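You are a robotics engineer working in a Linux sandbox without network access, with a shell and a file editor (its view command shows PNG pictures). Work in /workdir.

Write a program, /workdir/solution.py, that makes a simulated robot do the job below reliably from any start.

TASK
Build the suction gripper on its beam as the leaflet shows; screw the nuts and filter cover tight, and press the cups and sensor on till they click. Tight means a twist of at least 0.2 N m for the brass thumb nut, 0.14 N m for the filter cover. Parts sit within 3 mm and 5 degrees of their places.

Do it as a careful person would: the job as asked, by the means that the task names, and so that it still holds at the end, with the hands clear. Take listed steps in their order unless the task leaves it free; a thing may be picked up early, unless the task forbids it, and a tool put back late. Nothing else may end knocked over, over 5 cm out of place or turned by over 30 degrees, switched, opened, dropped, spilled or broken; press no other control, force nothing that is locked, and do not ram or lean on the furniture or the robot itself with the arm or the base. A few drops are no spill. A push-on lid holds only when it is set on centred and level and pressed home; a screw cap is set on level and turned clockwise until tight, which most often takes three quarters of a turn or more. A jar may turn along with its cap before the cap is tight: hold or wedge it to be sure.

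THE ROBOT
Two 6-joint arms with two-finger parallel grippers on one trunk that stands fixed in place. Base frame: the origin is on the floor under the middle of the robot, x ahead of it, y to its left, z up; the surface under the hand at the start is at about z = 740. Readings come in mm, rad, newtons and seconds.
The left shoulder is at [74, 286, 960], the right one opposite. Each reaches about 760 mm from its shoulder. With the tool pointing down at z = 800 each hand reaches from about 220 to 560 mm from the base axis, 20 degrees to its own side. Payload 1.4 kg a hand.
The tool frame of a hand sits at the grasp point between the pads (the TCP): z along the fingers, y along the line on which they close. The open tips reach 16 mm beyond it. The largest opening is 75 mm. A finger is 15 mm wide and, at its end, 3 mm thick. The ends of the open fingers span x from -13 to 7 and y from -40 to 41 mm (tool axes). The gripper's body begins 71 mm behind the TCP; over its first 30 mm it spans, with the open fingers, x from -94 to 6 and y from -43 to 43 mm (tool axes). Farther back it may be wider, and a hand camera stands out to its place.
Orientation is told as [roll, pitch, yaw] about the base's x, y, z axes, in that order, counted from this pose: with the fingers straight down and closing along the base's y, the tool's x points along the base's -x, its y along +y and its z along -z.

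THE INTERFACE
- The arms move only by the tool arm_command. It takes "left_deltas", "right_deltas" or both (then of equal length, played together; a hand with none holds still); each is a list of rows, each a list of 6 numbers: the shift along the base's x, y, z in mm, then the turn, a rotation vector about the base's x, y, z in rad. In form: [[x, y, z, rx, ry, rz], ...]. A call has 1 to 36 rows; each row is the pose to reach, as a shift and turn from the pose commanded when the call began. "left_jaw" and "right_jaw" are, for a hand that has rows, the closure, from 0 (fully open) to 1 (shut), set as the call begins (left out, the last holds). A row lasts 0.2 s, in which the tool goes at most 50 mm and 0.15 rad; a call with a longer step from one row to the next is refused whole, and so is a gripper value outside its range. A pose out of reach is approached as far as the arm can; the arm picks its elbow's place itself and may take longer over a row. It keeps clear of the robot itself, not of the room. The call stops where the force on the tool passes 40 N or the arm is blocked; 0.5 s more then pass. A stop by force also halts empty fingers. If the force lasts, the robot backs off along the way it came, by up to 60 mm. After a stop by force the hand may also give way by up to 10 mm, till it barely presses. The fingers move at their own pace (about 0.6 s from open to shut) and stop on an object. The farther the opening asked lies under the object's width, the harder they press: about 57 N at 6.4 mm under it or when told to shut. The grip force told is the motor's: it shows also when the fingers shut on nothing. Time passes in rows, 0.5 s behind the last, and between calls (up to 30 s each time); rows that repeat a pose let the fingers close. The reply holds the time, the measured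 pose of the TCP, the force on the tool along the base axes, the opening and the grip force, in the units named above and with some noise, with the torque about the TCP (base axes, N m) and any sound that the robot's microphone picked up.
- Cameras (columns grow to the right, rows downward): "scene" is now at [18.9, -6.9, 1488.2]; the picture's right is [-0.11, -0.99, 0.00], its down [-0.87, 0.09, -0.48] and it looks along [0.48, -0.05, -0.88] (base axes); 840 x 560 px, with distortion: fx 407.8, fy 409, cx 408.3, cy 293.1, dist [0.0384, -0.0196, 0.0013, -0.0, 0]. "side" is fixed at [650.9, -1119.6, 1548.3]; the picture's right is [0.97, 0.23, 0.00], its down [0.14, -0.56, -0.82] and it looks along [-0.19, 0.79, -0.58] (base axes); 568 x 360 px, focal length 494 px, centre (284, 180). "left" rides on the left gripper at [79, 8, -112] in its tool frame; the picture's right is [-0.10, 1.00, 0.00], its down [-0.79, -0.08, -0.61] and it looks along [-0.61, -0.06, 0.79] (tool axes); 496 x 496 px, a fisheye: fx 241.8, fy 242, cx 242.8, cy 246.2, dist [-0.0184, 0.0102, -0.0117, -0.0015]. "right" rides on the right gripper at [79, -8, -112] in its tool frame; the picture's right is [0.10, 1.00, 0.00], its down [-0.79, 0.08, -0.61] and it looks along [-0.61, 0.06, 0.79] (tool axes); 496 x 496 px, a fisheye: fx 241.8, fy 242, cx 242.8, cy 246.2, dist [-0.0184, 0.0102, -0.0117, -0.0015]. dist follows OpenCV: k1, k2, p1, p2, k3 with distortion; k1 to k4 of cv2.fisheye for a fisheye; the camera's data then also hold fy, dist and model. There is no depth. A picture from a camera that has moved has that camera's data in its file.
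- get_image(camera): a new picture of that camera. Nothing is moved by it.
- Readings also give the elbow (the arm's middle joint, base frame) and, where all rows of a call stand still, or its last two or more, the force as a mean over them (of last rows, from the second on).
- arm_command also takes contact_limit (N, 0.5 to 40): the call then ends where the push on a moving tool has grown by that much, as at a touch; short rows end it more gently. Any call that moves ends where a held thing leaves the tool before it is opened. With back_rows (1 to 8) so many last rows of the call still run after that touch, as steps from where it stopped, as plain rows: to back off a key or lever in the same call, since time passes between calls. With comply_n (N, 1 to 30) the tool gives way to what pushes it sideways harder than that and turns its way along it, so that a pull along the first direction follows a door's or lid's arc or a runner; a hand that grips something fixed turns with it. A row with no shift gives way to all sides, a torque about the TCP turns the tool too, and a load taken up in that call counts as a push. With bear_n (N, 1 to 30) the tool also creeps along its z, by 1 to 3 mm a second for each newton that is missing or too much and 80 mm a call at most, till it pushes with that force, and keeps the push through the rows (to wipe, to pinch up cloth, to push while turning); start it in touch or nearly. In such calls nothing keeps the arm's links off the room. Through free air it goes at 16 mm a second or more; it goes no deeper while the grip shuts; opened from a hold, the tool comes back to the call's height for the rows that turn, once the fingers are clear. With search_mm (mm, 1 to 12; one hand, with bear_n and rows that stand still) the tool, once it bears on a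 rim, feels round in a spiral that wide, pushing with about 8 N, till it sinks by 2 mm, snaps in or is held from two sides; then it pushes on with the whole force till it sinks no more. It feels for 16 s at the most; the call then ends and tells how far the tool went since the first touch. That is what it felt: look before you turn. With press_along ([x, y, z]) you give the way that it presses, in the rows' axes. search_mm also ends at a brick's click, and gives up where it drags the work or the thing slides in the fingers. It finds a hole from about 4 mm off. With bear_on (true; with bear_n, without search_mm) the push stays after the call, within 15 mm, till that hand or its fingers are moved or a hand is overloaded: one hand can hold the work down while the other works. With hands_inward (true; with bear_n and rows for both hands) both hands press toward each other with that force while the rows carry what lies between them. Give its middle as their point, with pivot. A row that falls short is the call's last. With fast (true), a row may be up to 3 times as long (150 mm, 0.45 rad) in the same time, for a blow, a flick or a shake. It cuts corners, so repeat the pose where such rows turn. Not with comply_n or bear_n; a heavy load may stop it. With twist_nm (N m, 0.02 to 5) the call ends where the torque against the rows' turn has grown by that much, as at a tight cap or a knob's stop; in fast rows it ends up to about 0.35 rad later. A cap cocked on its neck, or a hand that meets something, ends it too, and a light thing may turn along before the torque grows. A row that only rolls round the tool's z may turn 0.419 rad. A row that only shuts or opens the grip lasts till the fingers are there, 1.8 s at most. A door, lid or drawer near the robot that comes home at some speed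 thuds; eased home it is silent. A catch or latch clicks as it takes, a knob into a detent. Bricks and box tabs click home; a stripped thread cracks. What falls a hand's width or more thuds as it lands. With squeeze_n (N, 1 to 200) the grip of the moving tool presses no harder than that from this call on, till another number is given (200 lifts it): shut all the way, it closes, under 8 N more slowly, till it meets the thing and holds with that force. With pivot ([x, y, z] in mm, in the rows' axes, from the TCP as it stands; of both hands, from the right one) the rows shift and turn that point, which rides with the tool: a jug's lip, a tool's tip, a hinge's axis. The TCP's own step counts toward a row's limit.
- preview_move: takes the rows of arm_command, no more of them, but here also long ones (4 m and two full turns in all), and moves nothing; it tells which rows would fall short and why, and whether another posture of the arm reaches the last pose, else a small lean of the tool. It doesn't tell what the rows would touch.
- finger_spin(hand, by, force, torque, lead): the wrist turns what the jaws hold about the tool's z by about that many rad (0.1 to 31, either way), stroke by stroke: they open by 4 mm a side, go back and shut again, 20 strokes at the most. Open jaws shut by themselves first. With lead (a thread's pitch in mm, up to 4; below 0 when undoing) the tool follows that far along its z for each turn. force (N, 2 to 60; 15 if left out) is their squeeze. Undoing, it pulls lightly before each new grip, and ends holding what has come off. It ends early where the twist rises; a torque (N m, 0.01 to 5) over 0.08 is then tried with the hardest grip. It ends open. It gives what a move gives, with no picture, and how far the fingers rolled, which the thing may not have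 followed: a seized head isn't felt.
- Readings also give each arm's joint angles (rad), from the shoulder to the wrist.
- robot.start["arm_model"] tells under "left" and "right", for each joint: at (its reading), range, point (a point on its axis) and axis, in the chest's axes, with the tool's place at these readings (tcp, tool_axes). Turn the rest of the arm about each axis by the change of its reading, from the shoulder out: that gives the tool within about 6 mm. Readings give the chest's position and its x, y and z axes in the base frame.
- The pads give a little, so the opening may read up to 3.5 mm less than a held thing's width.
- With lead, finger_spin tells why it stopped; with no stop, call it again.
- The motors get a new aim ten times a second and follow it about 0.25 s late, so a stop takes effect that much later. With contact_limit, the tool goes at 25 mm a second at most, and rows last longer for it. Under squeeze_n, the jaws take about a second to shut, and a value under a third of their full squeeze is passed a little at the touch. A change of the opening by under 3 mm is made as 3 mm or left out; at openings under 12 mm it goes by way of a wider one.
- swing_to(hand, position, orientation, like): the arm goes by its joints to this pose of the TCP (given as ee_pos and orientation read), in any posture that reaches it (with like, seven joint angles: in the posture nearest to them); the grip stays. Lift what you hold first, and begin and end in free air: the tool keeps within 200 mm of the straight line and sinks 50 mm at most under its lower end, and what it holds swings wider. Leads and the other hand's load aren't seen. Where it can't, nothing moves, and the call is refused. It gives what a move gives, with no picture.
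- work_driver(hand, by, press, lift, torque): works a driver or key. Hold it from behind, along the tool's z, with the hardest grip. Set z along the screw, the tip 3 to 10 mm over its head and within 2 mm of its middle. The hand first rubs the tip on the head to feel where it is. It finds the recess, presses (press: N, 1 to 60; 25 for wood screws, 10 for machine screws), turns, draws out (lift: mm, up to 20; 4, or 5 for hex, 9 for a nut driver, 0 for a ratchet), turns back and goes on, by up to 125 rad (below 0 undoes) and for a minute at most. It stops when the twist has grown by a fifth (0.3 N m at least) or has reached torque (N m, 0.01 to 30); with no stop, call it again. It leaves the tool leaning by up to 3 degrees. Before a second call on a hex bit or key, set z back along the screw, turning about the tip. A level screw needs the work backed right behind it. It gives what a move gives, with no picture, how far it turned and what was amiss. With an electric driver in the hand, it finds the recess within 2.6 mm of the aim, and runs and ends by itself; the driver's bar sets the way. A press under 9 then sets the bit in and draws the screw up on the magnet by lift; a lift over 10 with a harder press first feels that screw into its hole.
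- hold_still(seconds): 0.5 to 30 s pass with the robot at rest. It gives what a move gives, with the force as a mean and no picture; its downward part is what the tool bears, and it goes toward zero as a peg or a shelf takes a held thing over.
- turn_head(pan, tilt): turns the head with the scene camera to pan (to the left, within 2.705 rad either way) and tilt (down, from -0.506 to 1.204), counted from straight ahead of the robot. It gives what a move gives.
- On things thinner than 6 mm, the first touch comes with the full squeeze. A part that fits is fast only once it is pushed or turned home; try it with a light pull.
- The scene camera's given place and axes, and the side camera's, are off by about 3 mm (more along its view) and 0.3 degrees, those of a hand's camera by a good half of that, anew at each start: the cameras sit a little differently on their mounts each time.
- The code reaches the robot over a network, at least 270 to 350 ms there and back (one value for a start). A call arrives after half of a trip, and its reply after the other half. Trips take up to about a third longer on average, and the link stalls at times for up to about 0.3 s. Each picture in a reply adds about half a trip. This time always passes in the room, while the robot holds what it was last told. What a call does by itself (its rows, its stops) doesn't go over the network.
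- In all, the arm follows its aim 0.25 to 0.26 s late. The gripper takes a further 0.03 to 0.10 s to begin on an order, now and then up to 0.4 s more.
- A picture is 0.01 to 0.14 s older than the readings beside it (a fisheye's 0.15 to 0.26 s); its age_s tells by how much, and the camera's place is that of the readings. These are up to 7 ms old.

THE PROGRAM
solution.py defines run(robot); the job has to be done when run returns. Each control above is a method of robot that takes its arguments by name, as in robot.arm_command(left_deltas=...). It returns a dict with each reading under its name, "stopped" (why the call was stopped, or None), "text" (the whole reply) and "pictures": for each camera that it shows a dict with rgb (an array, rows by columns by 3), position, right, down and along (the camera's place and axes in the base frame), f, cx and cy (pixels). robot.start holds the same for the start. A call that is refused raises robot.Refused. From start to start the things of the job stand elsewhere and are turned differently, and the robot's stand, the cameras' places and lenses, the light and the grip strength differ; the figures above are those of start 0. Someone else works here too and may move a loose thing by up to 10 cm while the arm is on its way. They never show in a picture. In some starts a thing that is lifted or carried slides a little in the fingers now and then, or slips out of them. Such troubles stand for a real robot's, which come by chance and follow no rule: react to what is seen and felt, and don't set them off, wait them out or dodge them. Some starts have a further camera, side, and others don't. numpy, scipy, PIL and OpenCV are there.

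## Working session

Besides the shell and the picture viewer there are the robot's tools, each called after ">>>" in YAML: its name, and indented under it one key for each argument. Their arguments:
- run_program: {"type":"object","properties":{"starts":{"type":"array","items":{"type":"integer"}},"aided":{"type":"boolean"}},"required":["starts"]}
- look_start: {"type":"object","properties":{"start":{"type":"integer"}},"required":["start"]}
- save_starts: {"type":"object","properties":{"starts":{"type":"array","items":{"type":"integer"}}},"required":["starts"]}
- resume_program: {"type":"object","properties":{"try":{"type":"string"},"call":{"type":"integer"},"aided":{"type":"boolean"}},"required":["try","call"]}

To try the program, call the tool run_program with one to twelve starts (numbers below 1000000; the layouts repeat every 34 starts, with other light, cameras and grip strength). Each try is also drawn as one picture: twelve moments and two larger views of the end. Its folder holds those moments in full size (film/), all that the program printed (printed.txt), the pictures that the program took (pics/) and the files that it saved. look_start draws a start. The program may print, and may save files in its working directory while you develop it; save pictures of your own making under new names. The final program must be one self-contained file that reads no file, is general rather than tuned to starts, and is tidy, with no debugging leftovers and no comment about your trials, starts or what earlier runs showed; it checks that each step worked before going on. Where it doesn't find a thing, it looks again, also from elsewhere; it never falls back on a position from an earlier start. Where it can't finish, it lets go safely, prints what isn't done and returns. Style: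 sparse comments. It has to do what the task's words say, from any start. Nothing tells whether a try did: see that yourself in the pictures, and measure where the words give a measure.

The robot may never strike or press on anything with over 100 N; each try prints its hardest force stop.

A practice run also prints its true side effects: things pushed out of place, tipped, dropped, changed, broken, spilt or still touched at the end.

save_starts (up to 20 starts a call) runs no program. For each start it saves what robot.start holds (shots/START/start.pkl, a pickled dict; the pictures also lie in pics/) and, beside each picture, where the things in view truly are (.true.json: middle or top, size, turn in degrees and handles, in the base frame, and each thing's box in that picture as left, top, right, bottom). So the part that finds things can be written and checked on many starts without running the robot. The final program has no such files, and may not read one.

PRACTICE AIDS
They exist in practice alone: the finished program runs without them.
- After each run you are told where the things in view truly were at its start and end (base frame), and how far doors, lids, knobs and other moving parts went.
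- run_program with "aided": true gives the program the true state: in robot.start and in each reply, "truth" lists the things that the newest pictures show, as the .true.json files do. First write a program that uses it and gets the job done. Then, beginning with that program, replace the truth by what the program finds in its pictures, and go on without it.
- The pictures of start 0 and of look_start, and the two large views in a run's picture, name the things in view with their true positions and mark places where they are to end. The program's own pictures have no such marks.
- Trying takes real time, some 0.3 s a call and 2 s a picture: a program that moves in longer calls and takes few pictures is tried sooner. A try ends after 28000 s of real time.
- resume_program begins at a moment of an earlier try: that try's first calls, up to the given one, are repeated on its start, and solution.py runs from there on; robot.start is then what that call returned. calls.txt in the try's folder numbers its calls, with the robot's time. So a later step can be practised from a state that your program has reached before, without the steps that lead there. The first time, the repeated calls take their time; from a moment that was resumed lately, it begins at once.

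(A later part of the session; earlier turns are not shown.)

>>> run_program:
  starts: [0,1,2,4,7,8,10,11,12,13,20,27]
  aided: true

```text
start 0: the program ran to its end; ended at 2490 s after 989 calls; force stops 28, the hardest at 53 N; side effects: gr arm0 is still touched; gr cup7 is still touched; picture: runs/038_start0/film.png
truly, at the start (base frame, mm): blue cross arm middle [405.0, -115.0, 763.0], turned 9.0 degrees; blue cross arm middle [310.0, 76.0, 763.0], turned -177.0 degrees; blue cross arm middle [464.0, 390.0, 763.0], turned -78.0 degrees; blue cross arm middle [340.0, 307.0, 763.0], turned 0.0 degrees; white filter element middle [619.0, -170.0, 751.0], turned -147.0 degrees; brass thumb nut middle [623.0, 378.0, 747.0], turned 13.0 degrees; red suction cup middle [541.0, -432.0, 751.0], turned -36.0 degrees; red suction cup middle [660.0, -262.0, 751.0], turned 101.0 degrees; brass thumb nut middle [556.0, 32.0, 747.0], turned 22.0 degrees; red suction cup middle [293.0, -297.0, 751.0], turned 53.0 degrees; red suction cup middle [359.0, 77.0, 751.0], turned 28.0 degrees; brass thumb nut middle [296.0, 233.0, 747.0], turned 169.0 degrees; red suction cup middle [572.0, -247.0, 751.0], turned 80.0 degrees; red suction cup middle [246.0, -141.0, 751.0], turned -121.0 degrees; brass thumb nut middle [644.0, 333.0, 747.0], turned 169.0 degrees; red suction cup middle [402.0, 167.0, 751.0], turned 134.0 degrees
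truly, at the end (base frame, mm): blue cross arm middle [496.0, 24.0, 802.0], turned 88.0 degrees; blue cross arm middle [496.0, -161.0, 800.0], turned 90.0 degrees; blue cross arm middle [496.0, -69.0, 801.0], turned -90.0 degrees; blue cross arm middle [496.0, 116.0, 803.0], turned -90.0 degrees; white filter element middle [619.0, -170.0, 751.0], turned -147.0 degrees; brass thumb nut middle [496.0, -161.0, 805.0], turned -65.0 degrees; red suction cup middle [554.0, -69.0, 823.0], turned 3.0 degrees; red suction cup middle [660.0, -262.0, 751.0], turned 101.0 degrees; brass thumb nut middle [497.0, 24.0, 806.0], turned -18.0 degrees; red suction cup middle [293.0, -297.0, 751.0], turned 53.0 degrees; red suction cup middle [358.0, -6.0, 750.0], turned -121.0 degrees; brass thumb nut middle [497.0, 116.0, 807.0], turned 136.0 degrees; red suction cup middle [554.0, -161.0, 823.0], turned 86.0 degrees; red suction cup middle [246.0, -141.0, 751.0], turned -121.0 degrees; brass thumb nut middle [496.0, -69.0, 806.0], turned 113.0 degrees; red suction cup middle [554.0, 116.0, 825.0], turned 134.0 degrees
Stopped: the left hand met something
Not done: cup, cup, cup, cup, cup, filter, cover, sensor

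start 1: the program ran to its end; ended at 3351 s after 1403 calls; force stops 2, the hardest at 40 N; side effects: none; picture: runs/038_start1/film.png
truly, at the start (base frame, mm): blue cross arm middle [514.0, -31.0, 763.0], turned -178.0 degrees; blue cross arm middle [419.0, 131.0, 763.0], turned -162.0 degrees; blue cross arm middle [398.0, 334.0, 763.0], turned 12.0 degrees; blue cross arm middle [487.0, 295.0, 763.0], turned 9.0 degrees; white filter element middle [488.0, -379.0, 751.0], turned 97.0 degrees; brass thumb nut middle [459.0, 430.0, 747.0], turned 150.0 degrees; red suction cup middle [522.0, -171.0, 751.0], turned 0.0 degrees; red suction cup middle [722.0, -211.0, 751.0], turned 75.0 degrees; brass thumb nut middle [668.0, 77.0, 747.0], turned 35.0 degrees; red suction cup middle [369.0, -166.0, 750.0], turned -97.0 degrees; red suction cup middle [550.0, -371.0, 751.0], turned 163.0 degrees; brass thumb nut middle [734.0, 343.0, 747.0], turned -167.0 degrees; red suction cup middle [654.0, 17.0, 751.0], turned -164.0 degrees; red suction cup middle [383.0, -92.0, 759.0], turned 167.0 degrees; brass thumb nut middle [509.0, 154.0, 747.0], turned -98.0 degrees; red suction cup middle [359.0, 107.0, 751.0], turned -169.0 degrees
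truly, at the end (base frame, mm): blue cross arm middle [593.0, -111.0, 798.0], turned 90.0 degrees; blue cross arm middle [593.0, -19.0, 798.0], turned 90.0 degrees; blue cross arm middle [593.0, 166.0, 798.0], turned 91.0 degrees; blue cross arm middle [593.0, 73.0, 798.0], turned 92.0 degrees; white filter element middle [488.0, -379.0, 751.0], turned 97.0 degrees; brass thumb nut middle [582.0, -14.0, 805.0], turned 32.0 degrees; red suction cup middle [522.0, -171.0, 751.0], turned 0.0 degrees; red suction cup middle [722.0, -211.0, 751.0], turned 75.0 degrees; brass thumb nut middle [593.0, 165.0, 803.0], turned -4.0 degrees; red suction cup middle [369.0, -166.0, 750.0], turned -97.0 degrees; red suction cup middle [550.0, -371.0, 751.0], turned 163.0 degrees; brass thumb nut middle [593.0, 73.0, 803.0], turned 128.0 degrees; red suction cup middle [421.0, 299.0, 751.0], turned -147.0 degrees; red suction cup middle [383.0, -92.0, 759.0], turned 167.0 degrees; brass thumb nut middle [593.0, -112.0, 803.0], turned -161.0 degrees; red suction cup middle [359.0, 107.0, 751.0], turned -169.0 degrees
Stopped: no nut was found
Not done: nut, cup, cup, cup, cup, cup, cup, cup, cup, filter, cover, sensor

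start 2: the program ran to its end; ended at 2763 s after 1143 calls; force stops 0; side effects: none; picture: runs/038_start2/film.png
truly, at the start (base frame, mm): blue cross arm middle [388.0, 58.0, 763.0], turned 9.0 degrees; blue cross arm middle [440.0, 52.0, 763.0], turned -177.0 degrees; blue cross arm middle [405.0, 218.0, 763.0], turned 171.0 degrees; blue cross arm middle [478.0, 336.0, 763.0], turned -161.0 degrees; white filter element middle [341.0, -217.0, 751.0], turned 122.0 degrees; brass thumb nut middle [636.0, 374.0, 752.0], turned -69.0 degrees; red suction cup middle [512.0, 151.0, 751.0], turned 69.0 degrees; red suction cup middle [463.0, -329.0, 751.0], turned 143.0 degrees; brass thumb nut middle [524.0, 52.0, 747.0], turned 145.0 degrees; red suction cup middle [518.0, -202.0, 751.0], turned 110.0 degrees; red suction cup middle [455.0, -409.0, 751.0], turned 24.0 degrees; brass thumb nut middle [516.0, 105.0, 747.0], turned 84.0 degrees; red suction cup middle [660.0, -107.0, 751.0], turned -70.0 degrees; red suction cup middle [679.0, -232.0, 751.0], turned 165.0 degrees; brass thumb nut middle [758.0, 222.0, 747.0], turned 9.0 degrees; red suction cup middle [656.0, -32.0, 751.0], turned 87.0 degrees
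truly, at the end (base frame, mm): blue cross arm middle [593.0, 23.0, 798.0], turned 91.0 degrees; blue cross arm middle [593.0, -161.0, 798.0], turned 90.0 degrees; blue cross arm middle [593.0, -70.0, 798.0], turned 90.0 degrees; blue cross arm middle [594.0, 116.0, 798.0], turned 91.0 degrees; white filter element middle [341.0, -217.0, 751.0], turned 122.0 degrees; brass thumb nut middle [592.0, -162.0, 803.0], turned -179.0 degrees; red suction cup middle [512.0, 151.0, 751.0], turned 69.0 degrees; red suction cup middle [463.0, -329.0, 751.0], turned 143.0 degrees; brass thumb nut middle [594.0, 116.0, 803.0], turned 160.0 degrees; red suction cup middle [518.0, -202.0, 751.0], turned 110.0 degrees; red suction cup middle [455.0, -409.0, 751.0], turned 24.0 degrees; brass thumb nut middle [593.0, -69.0, 803.0], turned 16.0 degrees; red suction cup middle [658.0, -179.0, 751.0], turned -87.0 degrees; red suction cup middle [679.0, -232.0, 751.0], turned 165.0 degrees; brass thumb nut middle [758.0, 222.0, 747.0], turned 9.0 degrees; red suction cup middle [656.0, -32.0, 751.0], turned 87.0 degrees
Stopped: no nut can be reached
Not done: nut, cup, cup, cup, cup, cup, cup, cup, cup, filter, cover, sensor

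start 4: the program ran to its end; ended at 4446 s after 2068 calls; force stops 5, the hardest at 49 N; side effects: none; picture: runs/038_start4/film.png
truly, at the start (base frame, mm): blue cross arm middle [331.0, 90.0, 763.0], turned 11.0 degrees; blue cross arm middle [472.0, -75.0, 763.0], turned 2.0 degrees; blue cross arm middle [411.0, 380.0, 763.0], turned 89.0 degrees; blue cross arm middle [368.0, 270.0, 763.0], turned 8.0 degrees; white filter element middle [536.0, -279.0, 748.0], turned -7.0 degrees; brass thumb nut middle [405.0, -25.0, 747.0], turned -76.0 degrees; red suction cup middle [649.0, -170.0, 751.0], turned -12.0 degrees; red suction cup middle [298.0, -268.0, 751.0], turned -122.0 degrees; brass thumb nut middle [545.0, 405.0, 747.0], turned -72.0 degrees; red suction cup middle [386.0, -391.0, 751.0], turned 138.0 degrees; red suction cup middle [386.0, 40.0, 751.0], turned -27.0 degrees; brass thumb nut middle [427.0, 253.0, 747.0], turned -139.0 degrees; red suction cup middle [439.0, -288.0, 751.0], turned -142.0 degrees; red suction cup middle [464.0, -232.0, 751.0], turned 125.0 degrees; brass thumb nut middle [439.0, 322.0, 747.0], turned -5.0 degrees; red suction cup middle [466.0, 116.0, 751.0], turned -155.0 degrees
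truly, at the end (base frame, mm): blue cross arm middle [543.0, -70.0, 798.0], turned -91.0 degrees; blue cross arm middle [544.0, -162.0, 798.0], turned -90.0 degrees; blue cross arm middle [543.0, 116.0, 798.0], turned 92.0 degrees; blue cross arm middle [543.0, 23.0, 798.0], turned 91.0 degrees; white filter element middle [543.0, -221.0, 806.0], turned 96.0 degrees; brass thumb nut middle [543.0, -162.0, 803.0], turned -134.0 degrees; red suction cup middle [600.0, -162.0, 825.0], turned -22.0 degrees; red suction cup middle [487.0, -69.0, 825.0], turned -111.0 degrees; brass thumb nut middle [543.0, -69.0, 803.0], turned 137.0 degrees; red suction cup middle [599.0, -70.0, 825.0], turned 171.0 degrees; red suction cup middle [599.0, 24.0, 825.0], turned 4.0 degrees; brass thumb nut middle [543.0, 116.0, 803.0], turned 167.0 degrees; red suction cup middle [487.0, 23.0, 825.0], turned -105.0 degrees; red suction cup middle [488.0, -162.0, 825.0], turned 129.0 degrees; brass thumb nut middle [543.0, 23.0, 803.0], turned -73.0 degrees; red suction cup middle [487.0, 114.0, 825.0], turned -115.0 degrees
The suction gripper is built.

start 7: the program ran to its end; ended at 4675 s after 2061 calls; force stops 0; side effects: none; picture: runs/038_start7/film.png
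truly, at the start (base frame, mm): blue cross arm middle [322.0, 29.0, 763.0], turned 153.0 degrees; blue cross arm middle [408.0, 59.0, 763.0], turned 0.0 degrees; blue cross arm middle [338.0, 189.0, 763.0], turned 20.0 degrees; blue cross arm middle [437.0, 247.0, 763.0], turned 2.0 degrees; white filter element middle [647.0, -257.0, 751.0], turned 155.0 degrees; brass thumb nut middle [646.0, 339.0, 747.0], turned -172.0 degrees; red suction cup middle [622.0, -18.0, 751.0], turned -74.0 degrees; red suction cup middle [456.0, -10.0, 751.0], turned 155.0 degrees; brass thumb nut middle [346.0, 303.0, 747.0], turned -73.0 degrees; red suction cup middle [301.0, -98.0, 751.0], turned 40.0 degrees; red suction cup middle [499.0, -104.0, 751.0], turned -175.0 degrees; brass thumb nut middle [287.0, 340.0, 747.0], turned 55.0 degrees; red suction cup middle [371.0, -286.0, 751.0], turned 32.0 degrees; red suction cup middle [612.0, -205.0, 751.0], turned 88.0 degrees; brass thumb nut middle [350.0, 353.0, 747.0], turned 66.0 degrees; red suction cup middle [459.0, 88.0, 751.0], turned 88.0 degrees
truly, at the end (base frame, mm): blue cross arm middle [543.0, -162.0, 798.0], turned 90.0 degrees; blue cross arm middle [543.0, -69.0, 798.0], turned -92.0 degrees; blue cross arm middle [543.0, 23.0, 798.0], turned 92.0 degrees; blue cross arm middle [543.0, 116.0, 798.0], turned 90.0 degrees; white filter element middle [647.0, -257.0, 751.0], turned 155.0 degrees; brass thumb nut middle [543.0, 23.0, 803.0], turned 19.0 degrees; red suction cup middle [377.0, 249.0, 751.0], turned -47.0 degrees; red suction cup middle [456.0, -10.0, 751.0], turned 155.0 degrees; brass thumb nut middle [543.0, -70.0, 803.0], turned 95.0 degrees; red suction cup middle [301.0, -98.0, 751.0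], turned 40.0 degrees; red suction cup middle [470.0, -406.0, 751.0], turned 177.0 degrees; brass thumb nut middle [543.0, -161.0, 803.0], turned -107.0 degrees; red suction cup middle [371.0, -286.0, 751.0], turned 32.0 degrees; red suction cup middle [612.0, -205.0, 751.0], turned 88.0 degrees; brass thumb nut middle [543.0, 116.0, 803.0], turned 1.0 degrees; red suction cup middle [372.0, -4.0, 750.0], turned 21.0 degrees
Stopped: no nut was found
Not done: nut, cup, cup, cup, cup, cup, cup, cup, cup, filter, cover, sensor

start 8: the program ran to its end; ended at 5504 s after 2526 calls; force stops 1, the hardest at 40 N; side effects: gr cup2 is still touched; gr cup4 is still touched; picture: runs/038_start8/film.png
truly, at the start (base frame, mm): blue cross arm middle [477.0, 212.0, 763.0], turned -168.0 degrees; blue cross arm middle [675.0, 134.0, 763.0], turned -16.0 degrees; blue cross arm middle [412.0, 277.0, 763.0], turned 4.0 degrees; blue cross arm middle [660.0, 434.0, 763.0], turned -83.0 degrees; white filter element middle [401.0, -232.0, 751.0], turned -78.0 degrees; brass thumb nut middle [482.0, 384.0, 747.0], turned 25.0 degrees; red suction cup middle [429.0, 84.0, 751.0], turned 134.0 degrees; red suction cup middle [514.0, -197.0, 751.0], turned -18.0 degrees; brass thumb nut middle [480.0, 40.0, 747.0], turned -156.0 degrees; red suction cup middle [541.0, 160.0, 751.0], turned 168.0 degrees; red suction cup middle [547.0, -371.0, 751.0], turned -98.0 degrees; brass thumb nut middle [378.0, 387.0, 747.0], turned 99.0 degrees; red suction cup middle [391.0, 154.0, 751.0], turned -52.0 degrees; red suction cup middle [439.0, -318.0, 751.0], turned -37.0 degrees; brass thumb nut middle [696.0, 383.0, 747.0], turned -102.0 degrees;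 red suction cup middle [494.0, -28.0, 751.0], turned 21.0 degrees
truly, at the end (base frame, mm): blue cross arm middle [593.0, -112.0, 798.0], turned -90.0 degrees; blue cross arm middle [385.0, 194.0, 751.0], turned -180.0 degrees; blue cross arm middle [593.0, 73.0, 798.0], turned 92.0 degrees; blue cross arm middle [593.0, -19.0, 798.0], turned -90.0 degrees; white filter element middle [401.0, -232.0, 751.0], turned -78.0 degrees; brass thumb nut middle [593.0, -19.0, 803.0], turned -12.0 degrees; red suction cup middle [648.0, 166.0, 751.0], turned 143.0 degrees; red suction cup middle [643.0, 77.0, 829.0], turned 11.0 degrees; brass thumb nut middle [593.0, -111.0, 803.0], turned 148.0 degrees; red suction cup middle [277.0, 323.0, 984.0], turned 154.0 degrees; red suction cup middle [636.0, -148.0, 750.0], turned 122.0 degrees; brass thumb nut middle [593.0, 166.0, 803.0], turned 58.0 degrees; red suction cup middle [263.0, 325.0, 965.0], turned -54.0 degrees; red suction cup middle [649.0, -112.0, 825.0], turned -21.0 degrees; brass thumb nut middle [593.0, 73.0, 803.0], turned -159.0 degrees; red suction cup middle [634.0, 148.0, 751.0], turned -144.0 degrees
Stopped: time
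Not done: cup, cup, cup, cup, cup, cup, cup, filter, cover, sensor

start 10: the program ran to its end; ended at 1008 s after 415 calls; force stops 0; side effects: none; picture: runs/038_start10/film.png
truly, at the start (base frame, mm): blue cross arm middle [244.0, 72.0, 763.0], turned 2.0 degrees; blue cross arm middle [312.0, 62.0, 763.0], turned 9.0 degrees; blue cross arm middle [384.0, 92.0, 763.0], turned -3.0 degrees; blue cross arm middle [262.0, 259.0, 763.0], turned 2.0 degrees; white filter element middle [370.0, -284.0, 751.0], turned -150.0 degrees; brass thumb nut middle [515.0, 188.0, 747.0], turned -67.0 degrees; red suction cup middle [361.0, -231.0, 751.0], turned -24.0 degrees; red suction cup middle [215.0, -192.0, 751.0], turned 36.0 degrees; brass thumb nut middle [456.0, 238.0, 755.0], turned 170.0 degrees; red suction cup middle [414.0, -402.0, 751.0], turned -60.0 degrees; red suction cup middle [515.0, -167.0, 751.0], turned -87.0 degrees; brass thumb nut middle [519.0, 348.0, 747.0], turned 9.0 degrees; red suction cup middle [342.0, -420.0, 751.0], turned 103.0 degrees; red suction cup middle [371.0, -137.0, 751.0], turned -119.0 degrees; brass thumb nut middle [195.0, 106.0, 747.0], turned 19.0 degrees; red suction cup middle [535.0, -28.0, 751.0], turned 74.0 degrees
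truly, at the end (base frame, mm): blue cross arm middle [443.0, 116.0, 798.0], turned 90.0 degrees; blue cross arm middle [443.0, -69.0, 798.0], turned -90.0 degrees; blue cross arm middle [442.0, -161.0, 798.0], turned -90.0 degrees; blue cross arm middle [443.0, 24.0, 798.0], turned 90.0 degrees; white filter element middle [370.0, -284.0, 751.0], turned -150.0 degrees; red suction cup middle [361.0, -231.0, 751.0], turned -24.0 degrees; red suction cup middle [215.0, -192.0, 751.0], turned 36.0 degrees; brass thumb nut middle [444.0, 116.0, 803.0], turned 176.0 degrees; red suction cup middle [414.0, -402.0, 751.0], turned -60.0 degrees; red suction cup middle [559.0, -292.0, 751.0], turned -102.0 degrees; brass thumb nut middle [462.0, 420.0, 747.0], turned 13.0 degrees; red suction cup middle [342.0, -420.0, 751.0], turned 103.0 degrees; red suction cup middle [371.0, -137.0, 751.0], turned -119.0 degrees; brass thumb nut middle [195.0, 106.0, 747.0], turned 19.0 degrees; red suction cup middle [535.0, -28.0, 751.0], turned 74.0 degrees; red suction cup middle [525.0, -239.0, 751.0], turned -122.0 degrees
Stopped: the right arm fell short
Not done: nut, nut, cup, cup, cup, cup, cup, cup, cup, cup, filter, cover, sensor

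start 11: the program ran to its end; ended at 2085 s after 881 calls; force stops 0; side effects: gr cup4 is still touched; picture: runs/038_start11/film.png
truly, at the start (base frame, mm): blue cross arm middle [355.0, 116.0, 763.0], turned 157.0 degrees; blue cross arm middle [429.0, 187.0, 763.0], turned -6.0 degrees; blue cross arm middle [308.0, 317.0, 763.0], turned -3.0 degrees; blue cross arm middle [361.0, 331.0, 763.0], turned 0.0 degrees; white filter element middle [581.0, -114.0, 751.0], turned 130.0 degrees; brass thumb nut middle [560.0, 364.0, 755.0], turned -153.0 degrees; red suction cup middle [559.0, 22.0, 751.0], turned -104.0 degrees; red suction cup middle [270.0, -228.0, 751.0], turned 77.0 degrees; brass thumb nut middle [438.0, 59.0, 747.0], turned -160.0 degrees; red suction cup middle [406.0, -161.0, 751.0], turned -171.0 degrees; red suction cup middle [390.0, -363.0, 751.0], turned 22.0 degrees; brass thumb nut middle [254.0, 354.0, 747.0], turned -137.0 degrees; red suction cup middle [419.0, -90.0, 751.0], turned 71.0 degrees; red suction cup middle [398.0, -216.0, 751.0], turned 41.0 degrees; brass thumb nut middle [292.0, 427.0, 747.0], turned -108.0 degrees; red suction cup middle [575.0, 127.0, 751.0], turned 173.0 degrees
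truly, at the end (base frame, mm): blue cross arm middle [493.0, -112.0, 798.0], turned 90.0 degrees; blue cross arm middle [493.0, -19.0, 798.0], turned 89.0 degrees; blue cross arm middle [492.0, 166.0, 798.0], turned -89.0 degrees; blue cross arm middle [493.0, 74.0, 798.0], turned -88.0 degrees; white filter element middle [383.0, 30.0, 751.0], turned 152.0 degrees; brass thumb nut middle [493.0, -19.0, 803.0], turned 141.0 degrees; red suction cup middle [424.0, 288.0, 751.0], turned -36.0 degrees; red suction cup middle [270.0, -228.0, 751.0], turned 77.0 degrees; brass thumb nut middle [493.0, 166.0, 803.0], turned -174.0 degrees; red suction cup middle [549.0, -111.0, 825.0], turned -171.0 degrees; red suction cup middle [390.0, -363.0, 751.0], turned 22.0 degrees; brass thumb nut middle [493.0, 73.0, 803.0], turned 97.0 degrees; red suction cup middle [441.0, 92.0, 1189.0], turned 94.0 degrees; red suction cup middle [398.0, -216.0, 751.0], turned 41.0 degrees; brass thumb nut middle [494.0, -111.0, 803.0], turned 105.0 degrees; red suction cup middle [548.0, 167.0, 825.0], turned 163.0 degrees
Stopped: no place for the cup
Not done: cup, cup, cup, cup, cup, cup, filter, cover, sensor

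start 12: the program ran to its end; ended at 4249 s after 1924 calls; force stops 0; side effects: none; picture: runs/038_start12/film.png
truly, at the start (base frame, mm): blue cross arm middle [530.0, 146.0, 763.0], turned -3.0 degrees; blue cross arm middle [330.0, 96.0, 763.0], turned -30.0 degrees; blue cross arm middle [236.0, 281.0, 763.0], turned -7.0 degrees; blue cross arm middle [361.0, 424.0, 763.0], turned 82.0 degrees; white filter element middle [522.0, -42.0, 751.0], turned -41.0 degrees; brass thumb nut middle [255.0, 141.0, 747.0], turned -111.0 degrees; red suction cup middle [505.0, 43.0, 751.0], turned 149.0 degrees; red suction cup middle [371.0, -198.0, 751.0], turned -11.0 degrees; brass thumb nut middle [558.0, 340.0, 747.0], turned -80.0 degrees; red suction cup middle [360.0, -50.0, 751.0], turned 172.0 degrees; red suction cup middle [226.0, 71.0, 751.0], turned 127.0 degrees; brass thumb nut middle [293.0, 272.0, 747.0], turned 98.0 degrees; red suction cup middle [467.0, -343.0, 751.0], turned -130.0 degrees; red suction cup middle [314.0, -329.0, 751.0], turned 74.0 degrees; brass thumb nut middle [345.0, 217.0, 747.0], turned -46.0 degrees; red suction cup middle [375.0, -361.0, 751.0], turned -174.0 degrees
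truly, at the end (base frame, mm): blue cross arm middle [443.0, -19.0, 798.0], turned 91.0 degrees; blue cross arm middle [443.0, -111.0, 798.0], turned -90.0 degrees; blue cross arm middle [443.0, 166.0, 798.0], turned -90.0 degrees; blue cross arm middle [443.0, 74.0, 798.0], turned 91.0 degrees; white filter element middle [430.0, -392.0, 751.0], turned -162.0 degrees; brass thumb nut middle [443.0, -19.0, 803.0], turned -120.0 degrees; red suction cup middle [499.0, 166.0, 825.0], turned 167.0 degrees; red suction cup middle [387.0, 73.0, 825.0], turned 15.0 degrees; brass thumb nut middle [443.0, -111.0, 803.0], turned -161.0 degrees; red suction cup middle [387.0, -20.0, 825.0], turned -177.0 degrees; red suction cup middle [499.0, 74.0, 825.0], turned 148.0 degrees; brass thumb nut middle [443.0, 166.0, 803.0], turned 72.0 degrees; red suction cup middle [499.0, -17.0, 825.0], turned -88.0 degrees; red suction cup middle [499.0, -111.0, 825.0], turned 100.0 degrees; brass thumb nut middle [443.0, 74.0, 803.0], turned -94.0 degrees; red suction cup middle [387.0, -111.0, 825.0], turned -138.0 degrees
Stopped: no cup can be reached
Not done: cup, filter, cover, sensor

start 13: the program ran to its end; ended at 2709 s after 1144 calls; force stops 0; side effects: none; picture: runs/038_start13/film.png
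truly, at the start (base frame, mm): blue cross arm middle [654.0, 103.0, 763.0], turned 175.0 degrees; blue cross arm middle [445.0, 94.0, 763.0], turned 10.0 degrees; blue cross arm middle [389.0, 327.0, 763.0], turned 22.0 degrees; blue cross arm middle [473.0, 354.0, 763.0], turned 15.0 degrees; white filter element middle [674.0, -347.0, 751.0], turned -170.0 degrees; brass thumb nut middle [473.0, 204.0, 747.0], turned 83.0 degrees; red suction cup middle [429.0, -182.0, 759.0], turned 81.0 degrees; red suction cup middle [660.0, -145.0, 751.0], turned 151.0 degrees; brass thumb nut middle [531.0, 158.0, 747.0], turned -54.0 degrees; red suction cup middle [381.0, 85.0, 751.0], turned -26.0 degrees; red suction cup middle [358.0, -126.0, 751.0], turned 92.0 degrees; brass thumb nut middle [504.0, 77.0, 747.0], turned -124.0 degrees; red suction cup middle [365.0, 39.0, 751.0], turned -10.0 degrees; red suction cup middle [485.0, -258.0, 751.0], turned 167.0 degrees; brass thumb nut middle [731.0, 254.0, 747.0], turned -24.0 degrees; red suction cup middle [534.0, -42.0, 751.0], turned -19.0 degrees
truly, at the end (base frame, mm): blue cross arm middle [593.0, -19.0, 798.0], turned -89.0 degrees; blue cross arm middle [593.0, -112.0, 798.0], turned -90.0 degrees; blue cross arm middle [593.0, 74.0, 798.0], turned 90.0 degrees; blue cross arm middle [593.0, 166.0, 798.0], turned -89.0 degrees; white filter element middle [674.0, -347.0, 751.0], turned -170.0 degrees; brass thumb nut middle [593.0, 166.0, 803.0], turned 55.0 degrees; red suction cup middle [429.0, -182.0, 759.0], turned 81.0 degrees; red suction cup middle [379.0, -373.0, 751.0], turned 133.0 degrees; brass thumb nut middle [558.0, 188.0, 749.0], turned -53.0 degrees; red suction cup middle [381.0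, 85.0, 751.0], turned -26.0 degrees; red suction cup middle [358.0, -126.0, 751.0], turned 92.0 degrees; brass thumb nut middle [593.0, -111.0, 803.0], turned -142.0 degrees; red suction cup middle [365.0, 39.0, 751.0], turned -10.0 degrees; red suction cup middle [485.0, -258.0, 751.0], turned 167.0 degrees; brass thumb nut middle [593.0, -19.0, 803.0], turned -91.0 degrees; red suction cup middle [444.0, 93.0, 751.0], turned -3.0 degrees
Stopped: no nut can be reached
Not done: nut, cup, cup, cup, cup, cup, cup, cup, cup, filter, cover, sensor

start 20: the program ran to its end; ended at 5453 s after 2506 calls; force stops 0; side effects: none; picture: runs/038_start20/film.png
truly, at the start (base frame, mm): blue cross arm middle [245.0, 79.0, 763.0], turned -12.0 degrees; blue cross arm middle [306.0, 122.0, 763.0], turned -1.0 degrees; blue cross arm middle [238.0, 359.0, 763.0], turned -141.0 degrees; blue cross arm middle [365.0, 300.0, 763.0], turned -179.0 degrees; white filter element middle [219.0, -230.0, 751.0], turned -7.0 degrees; brass thumb nut middle [440.0, 393.0, 747.0], turned 24.0 degrees; red suction cup middle [336.0, -399.0, 751.0], turned -117.0 degrees; red suction cup middle [295.0, -285.0, 751.0], turned -48.0 degrees; brass thumb nut middle [225.0, 250.0, 747.0], turned 150.0 degrees; red suction cup middle [370.0, 9.0, 751.0], turned 7.0 degrees; red suction cup middle [327.0, 16.0, 751.0], turned -172.0 degrees; brass thumb nut middle [356.0, 78.0, 747.0], turned 82.0 degrees; red suction cup middle [380.0, 149.0, 751.0], turned -113.0 degrees; red suction cup middle [549.0, 119.0, 751.0], turned -1.0 degrees; brass thumb nut middle [577.0, 402.0, 752.0], turned -111.0 degrees; red suction cup middle [360.0, -200.0, 751.0], turned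 40.0 degrees
truly, at the end (base frame, mm): blue cross arm middle [443.0, -111.0, 798.0], turned -90.0 degrees; blue cross arm middle [443.0, -19.0, 798.0], turned 90.0 degrees; blue cross arm middle [443.0, 166.0, 798.0], turned -91.0 degrees; blue cross arm middle [443.0, 73.0, 798.0], turned -88.0 degrees; white filter element middle [219.0, -230.0, 751.0], turned -7.0 degrees; brass thumb nut middle [443.0, -19.0, 803.0], turned -67.0 degrees; red suction cup middle [499.0, -19.0, 825.0], turned -64.0 degrees; red suction cup middle [382.0, -115.0, 829.0], turned -45.0 degrees; brass thumb nut middle [443.0, 166.0, 803.0], turned 177.0 degrees; red suction cup middle [499.0, 75.0, 825.0], turned 44.0 degrees; red suction cup middle [499.0, 165.0, 825.0], turned -131.0 degrees; brass thumb nut middle [443.0, 73.0, 803.0], turned 40.0 degrees; red suction cup middle [387.0, 167.0, 825.0], turned -20.0 degrees; red suction cup middle [511.0, 46.0, 751.0], turned -10.0 degrees; brass thumb nut middle [443.0, -111.0, 803.0], turned 10.0 degrees; red suction cup middle [387.0, 71.0, 825.0], turned 70.0 degrees
Stopped: no cup can be reached
Not done: cup, cup, filter, cover, sensor

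start 27: the program ran to its end; ended at 3369 s after 1601 calls; force stops 0; side effects: gr cup2 is still touched; picture: runs/038_start27/film.png
truly, at the start (base frame, mm): blue cross arm middle [289.0, 39.0, 763.0], turned 13.0 degrees; blue cross arm middle [405.0, 35.0, 763.0], turned 13.0 degrees; blue cross arm middle [309.0, 328.0, 763.0], turned 147.0 degrees; blue cross arm middle [372.0, 153.0, 763.0], turned -90.0 degrees; white filter element middle [439.0, -299.0, 751.0], turned -15.0 degrees; brass thumb nut middle [611.0, 321.0, 747.0], turned 92.0 degrees; red suction cup middle [359.0, -341.0, 751.0], turned -179.0 degrees; red suction cup middle [400.0, -208.0, 751.0], turned -104.0 degrees; brass thumb nut middle [569.0, 321.0, 747.0], turned 175.0 degrees; red suction cup middle [296.0, -271.0, 750.0], turned 7.0 degrees; red suction cup middle [429.0, -101.0, 751.0], turned -20.0 degrees; brass thumb nut middle [390.0, 339.0, 747.0], turned 119.0 degrees; red suction cup middle [453.0, -350.0, 751.0], turned 50.0 degrees; red suction cup middle [383.0, -144.0, 751.0], turned -21.0 degrees; brass thumb nut middle [515.0, 382.0, 747.0], turned 101.0 degrees; red suction cup middle [573.0, 93.0, 751.0], turned -48.0 degrees
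truly, at the end (base frame, mm): blue cross arm middle [494.0, -161.0, 798.0], turned -89.0 degrees; blue cross arm middle [493.0, -68.0, 798.0], turned -90.0 degrees; blue cross arm middle [493.0, 24.0, 798.0], turned 89.0 degrees; blue cross arm middle [492.0, 116.0, 798.0], turned -89.0 degrees; white filter element middle [439.0, -299.0, 751.0], turned -15.0 degrees; brass thumb nut middle [493.0, 24.0, 803.0], turned 46.0 degrees; red suction cup middle [550.0, -160.0, 825.0], turned -161.0 degrees; red suction cup middle [437.0, -69.0, 825.0], turned -77.0 degrees; brass thumb nut middle [493.0, 116.0, 803.0], turned 117.0 degrees; red suction cup middle [317.0, 129.0, 1202.0], turned -162.0 degrees; red suction cup middle [549.0, -68.0, 825.0], turned -76.0 degrees; brass thumb nut middle [493.0, -68.0, 803.0], turned 49.0 degrees; red suction cup middle [436.0, 116.0, 825.0], turned 136.0 degrees; red suction cup middle [548.0, 117.0, 825.0], turned 17.0 degrees; brass thumb nut middle [493.0, -161.0, 803.0], turned 18.0 degrees; red suction cup middle [444.0, 20.0, 822.0], turned 135.0 degrees
Stopped: no place for the cup
Not done: cup, cup, filter, cover, sensor
```

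```bash
cd /workdir; df -h . | tail -1; cat > tmp/ov.sh <<'E'
#!/bin/bash
# overview: run start
grep -E "TROUBLE|=====|END| press |screw |aim lost|Traceback" runs/$1/log.txt | sed -E 's/h\(\(0, 0, [0-9]+\), (None|[0-9]), 0\) //; s/Trouble\(//; s/ +/ /g' | cut -c1-${2:-150}
E
chmod +x tmp/ov.sh; for n in 0 1 2 4 7 8 10 11 12 13 20 27; do echo "== $n: $(grep -c 'aim lost' runs/038_start$n/log.txt) lost; $(grep checkpoint runs/038_start$n/log.txt | tail -1)"; grep TROUBLE runs/038_start$n/log.txt | sed -E 's/.*TROUBLE //' | sort | uniq -c | sort -rn | cut -c1-130; done
```

```text
/dev/vda        252G   29G   53G  36% /
== 0: 2 lost;  866 2099.9 checkpoint cpu 73
     25 Trouble('the left hand met something')
      5 Trouble('a part nearby has been moved')
      1 Trouble('the hand does not get to the cup')
      1 Trouble('the cup is not where it was')
== 1: 1 lost; 1344 3215.3 checkpoint cpu 89
     11 Trouble('no nut was found')
      5 Trouble('the hand does not get to the cup')
      4 Trouble('the hand does not get to the nut')
      1 Trouble('the nut does not sit on its seat')
      1 Trouble('a part nearby has been moved')
== 2: 2 lost; 1113 2692.0 checkpoint cpu 102
     17 Trouble('no nut can be reached')
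      1 Trouble('the cup is not where it was')
== 4: 1 lost; 2021 4361.8 checkpoint cpu 168
     13 Trouble('the cup is not in the fingers')
      5 Trouble('the left hand met something')
      4 Trouble('the cup did not click')
      3 Trouble('the sensor does not sit on its seat')
      1 Trouble('the sensor does not find its pin')
      1 Trouble('the cup has turned in the fingers')
      1 Trouble('the cup does not sit on its seat')
      1 Trouble('a part nearby has been moved')
== 7: 0 lost; 2002 4548.9 checkpoint cpu 163
     13 Trouble('no nut was found')
      2 Trouble('the nut does not sit on its seat')
      2 Trouble('a part nearby has been moved')
      1 Trouble('the nut does not find its pin')
== 8: 3 lost; 2449 5338.1 checkpoint cpu 277
      8 Trouble('the cup did not click')
      7 Trouble('the cup does not sit on its seat')
      6 Trouble('a part nearby has been moved')
      2 Trouble('the cup is not where it was')
      1 Trouble('the nut is not where it was')
      1 Trouble('the nut is not tight')
      1 Trouble('the nut does not sit on its seat')
      1 Trouble('the cup is not in the fingers')
      1 Trouble('the cross arm is not in the fingers')
      1 Trouble('no cup can be reached')
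== 10: 1 lost;  379  934.5 checkpoint cpu 27
     15 Trouble('the right arm fell short')
      2 Trouble('the nut is not where it was')
== 11: 2 lost;  752 1836.6 checkpoint cpu 40
     24 Trouble('no place for the cup')
      1 Trouble('the cup has turned in the fingers')
== 12: 1 lost; 1894 4183.1 checkpoint cpu 139
     21 Trouble('no cup can be reached')
      2 Trouble('the filter is not where it was')
      2 Trouble('a part nearby has been moved')
      1 Trouble('the nut is not in the fingers')
      1 Trouble('the left arm fell short')
      1 Trouble('the cup is not where it was')
      1 Trouble('the cup is not in the fingers')
      1 Trouble('the cup did not click')
== 13: 0 lost; 1114 2642.6 checkpoint cpu 83
     14 Trouble('no nut can be reached')
      2 Trouble('the left hand met something')
      1 Trouble('the nut is not in the fingers')
== 20: 2 lost; 2447 5325.5 checkpoint cpu 193
     22 Trouble('no cup can be reached')
      2 Trouble('the left arm fell short')
      1 Trouble('the cup is not where it was')
      1 Trouble('the cup does not sit on its seat')
      1 Trouble('the cup did not click')
      1 Trouble('a part nearby has been moved')
== 27: 1 lost; 1453 3080.6 checkpoint cpu 130
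     17 Trouble('no place for the cup')
      3 Trouble('a part nearby has been moved')
      2 Trouble('no room for the fingers at the cup')
      1 Trouble('the nut is not where it was')
      1 Trouble('the cup is not where it was')
      1 Trouble('the cup is not in the fingers')
      1 Trouble('the cup has turned in the fingers')
      1 Trouble('the cup does not sit on its seat')
```

```bash
cd /workdir; tmp/ov.sh 038_start0 170 | awk '!/hand met/ || c++<3' | tail -28; grep -n -m1 "hand met" runs/038_start0/log.txt
```

```text
 885 2140.6 TROUBLE 'the left hand met something')
 888 2144.3 ===== unload 3.1 cup at [412. 25.] tilt 3 left o37 pick(-6,25) -> [385. 212.5] (-15,25)
 889 2149.2 TROUBLE 'the left hand met something')
 892 2152.9 ===== unload 3.1 cup at [412. 25.] tilt 3 left o37 pick(-5,25) -> [385. 212.5] (-15,25)
 896 2161.5 ===== unload 3.1 cup at [412. 26.] tilt 3 left o37 pick(-5,25) -> [385. 212.5] (-15,25)
 900 2170.4 ===== unload 3.1 cup at [410. 26.] tilt 4 left o37 pick(-5,25) -> [385. 212.5] (-15,25)
 904 2185.2 ===== unload 3.1 cup at [409. 27.] tilt 4 left o37 pick(-4,25) -> [385. 212.5] (-15,25)
 908 2200.0 ===== unload 3.1 cup at [410. 27.] tilt 5 left o37 pick(-4,25) -> [385. 212.5] (-15,25)
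 912 2214.8 ===== unload 3.1 cup at [409. 27.] tilt 5 left o37 pick(-4,25) -> [385. 212.5] (-15,25)
 916 2229.7 ===== unload 3.1 cup at [409. 27.] tilt 5 left o37 pick(-4,25) -> [385. 212.5] (-15,25)
 920 2244.2 ===== unload 3.1 cup at [409. 27.] tilt 6 left o37 pick(-4,25) -> [385. 212.5] (-15,25)
 924 2258.4 ===== unload 3.1 cup at [408. 28.] tilt 6 left o37 pick(-3,20) -> [385. 212.5] (-15,20)
 928 2272.1 ===== unload 3.1 cup at [407. 28.] tilt 6 left o37 pick(-3,20) -> [385. 212.5] (-15,20)
 932 2286.2 ===== unload 3.1 cup at [407. 27.] tilt 6 left o37 pick(-3,20) -> [385. 212.5] (-15,20)
 936 2300.1 ===== unload 3.1 cup at [407. 28.] tilt 7 left o37 pick(-3,20) -> [385. 212.5] (-15,20)
 940 2313.2 ===== unload 3.1 cup at [406. 28.] tilt 7 left o37 pick(-3,20) -> [385. 212.5] (-15,20)
 944 2326.3 ===== unload 3.1 cup at [407. 28.] tilt 7 left o37 pick(-3,20) -> [385. 212.5] (-15,20)
 948 2340.9 ===== unload 3.1 cup at [406. 28.] tilt 8 left o37 pick(-3,20) -> [385. 212.5] (-15,20)
 952 2355.2 ===== unload 3.1 cup at [406. 28.] tilt 8 left o37 pick(-3,20) -> [385. 212.5] (-15,20)
 956 2369.8 ===== unload 3.1 cup at [406. 28.] tilt 8 left o37 pick(-3,20) -> [385. 212.5] (-15,20)
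 960 2384.2 ===== unload 3.1 cup at [405. 28.] tilt 8 left o37 pick(-3,20) -> [385. 212.5] (-15,20)
 964 2398.8 ===== unload 3.1 cup at [405. 28.] tilt 8 left o37 pick(-3,20) -> [385. 212.5] (-15,20)
 968 2412.6 ===== unload 3.1 cup at [405. 28.] tilt 9 left o37 pick(-3,20) -> [385. 212.5] (-15,20)
 972 2425.8 ===== unload 3.1 cup at [406. 28.] tilt 9 left o37 pick(-2,20) -> [385. 212.5] (-15,20)
 976 2438.8 ===== unload 3.1 cup at [405. 28.] tilt 9 left o37 pick(-2,20) -> [385. 212.5] (-15,20)
 980 2451.8 ===== unload 3.1 cup at [406. 28.] tilt 9 left o37 pick(-2,20) -> [385. 212.5] (-15,20)
 984 2464.8 ===== unload 3.1 cup at [405. 28.] tilt 10 left o37 pick(-2,15) -> [385. 212.5] (-15,15)
 988 2479.1 ===== unload 3.1 cup at [405. 29.] tilt 10 left o37 pick(-2,15) -> [385. 212.5] (-15,15)
675: 881 2132.1 TROUBLE Trouble('the left hand met something')
```

```bash
cd /workdir; ls runs | head -80 | tr '\n' ' '; du -sh runs/038_start0/* | tr '\n' ' '; grep -h "aim lost" runs/038_*/log.txt | cut -c1-200
```

```text
002_start1 004_start0 005_start0 006_start0 007_start1 007_start12 007_start3 007_start4 008_start0 008_start1 008_start2 008_start3 009_start0 010_start0 011_start0 012_start0 013_start0 014_start0 015_start0 016_start0 017_start0 018_start0 019_start0 020_start0 021_start0 022_start0 023_start0 024_start0 025_start0 026_start0 027_start0 028_start0 029_start0 030_start0 031_start0 032_start0 033_start1 033_start11 033_start16 033_start2 033_start4 033_start7 034_start0 034_start10 034_start7 034_start8 035_start0 035_start1 035_start10 035_start11 035_start12 035_start13 035_start2 035_start3 035_start4 035_start5 035_start7 035_start9 036_start1 037_start4 038_start0 038_start1 038_start10 038_start11 038_start12 038_start13 038_start2 038_start20 038_start27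 038_start4 038_start7 038_start8 142M	runs/038_start0/calls.pkl 24K	runs/038_start0/calls.txt 15M	runs/038_start0/ck 2.4M	runs/038_start0/film 1.2M	runs/038_start0/film.png 76K	runs/038_start0/log.txt 55M	runs/038_start0/pics 4.0K	runs/038_start0/printed.txt 4.0K	runs/038_start0/solution.py 353M	runs/038_start0/v  458 1157.7   aim lost [-0.59  2.51 -6.65  9.57  2.53 40.71] [ 0. -0.  0. -0. -0. -1.] [-0.2  0.8 -0.6]
 572 1491.6   aim lost [ -3.6    3.06  -1.43  13.83 -23.36 -41.88] [ 0. -0. -0.  0.  1.  1.] [-1.1 -0.7 -0.4]
 699 1778.7   aim lost [  3.98  17.57 -20.66  46.95   3.16  39.34] [-1. -0.  1.  1.  1.  1.] [-0.2  0.5  0.1]
 263  617.2   aim lost [  2.05   5.86 -12.43  11.19  28.5   45.44] [-0. -0.  0. -1. -1. -1.] [ 0.6 -0.3 -0.6]
 408 1006.9   aim lost [ -1.93   2.23  -5.05   3.38 -14.82 -47.65] [ 0. -0.  0. -0.  0.  1.] [-0.1  0.3 -0.6]
 633 1643.5   aim lost [ -0.15   2.89  -5.1    9.54 -13.17 -42.81] [ 0.  0. -0.  0.  0.  1.] [-1.1 -1.1  0.3]
 673 1694.3   aim lost [ 2.64  3.73  0.9   4.42 12.55 53.07] [ 0.  0. -0. -0. -0. -1.] [-0.4  0.8 -0.8]
 441 1127.9   aim lost [  0.34   5.29 -14.1   16.49  35.84  40.62] [-0.  0. -0.  0. -1. -1.] [-2.7 -0.3 -1.4]
 634 1665.0   aim lost [ -3.66   7.52 -22.29  34.57 -27.58 -49.92] [ 0. -0.  1. -1.  1.  1.] [1.9 0.3 0. ]
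 384  963.5   aim lost [-0.65 -6.95  8.05  1.65  6.46 42.38] [-0.  0. -1.  1. -0. -1.] [ 1.1  0.4 -0.1]
 624 1636.4   aim lost [  0.87   4.22  -3.73  21.29 -24.37 -59.14] [-0. -0.  0. -0.  1.  1.] [ 0.2 -0.4  0.2]
 300  684.4   aim lost [ 5.63  2.82 -0.55 -1.07 19.34 41.93] [-0. -0.  0. -0. -1. -1.] [-1.9  1.6 -0.9]
1360 3022.2   aim lost [  4.53  -6.31  85.52 -70.82  28.25  -0.83] [-0.  1. -1.  1. -1. -1.] [ 0.8 -0.3 -0.8]
 384  936.4   aim lost [  3.74   8.8  -11.86  23.46 -22.86 -64.44] [-0.  0.  0. -1.  1.  1.] [-0.7 -0.1 -0.5]
 957 2316.0   aim lost [  5.34 -21.41  61.45 -45.6   31.05   0.96] [-1.  0. -1.  1. -1. -1.] [-1.4 -0.3 -0.4]
 994 2428.3   aim lost [  3.58  21.68 -27.5   35.5   24.02  46.62] [ 0. -1.  1. -1. -1. -1.] [ 1.8 -1.8  0.2]
```

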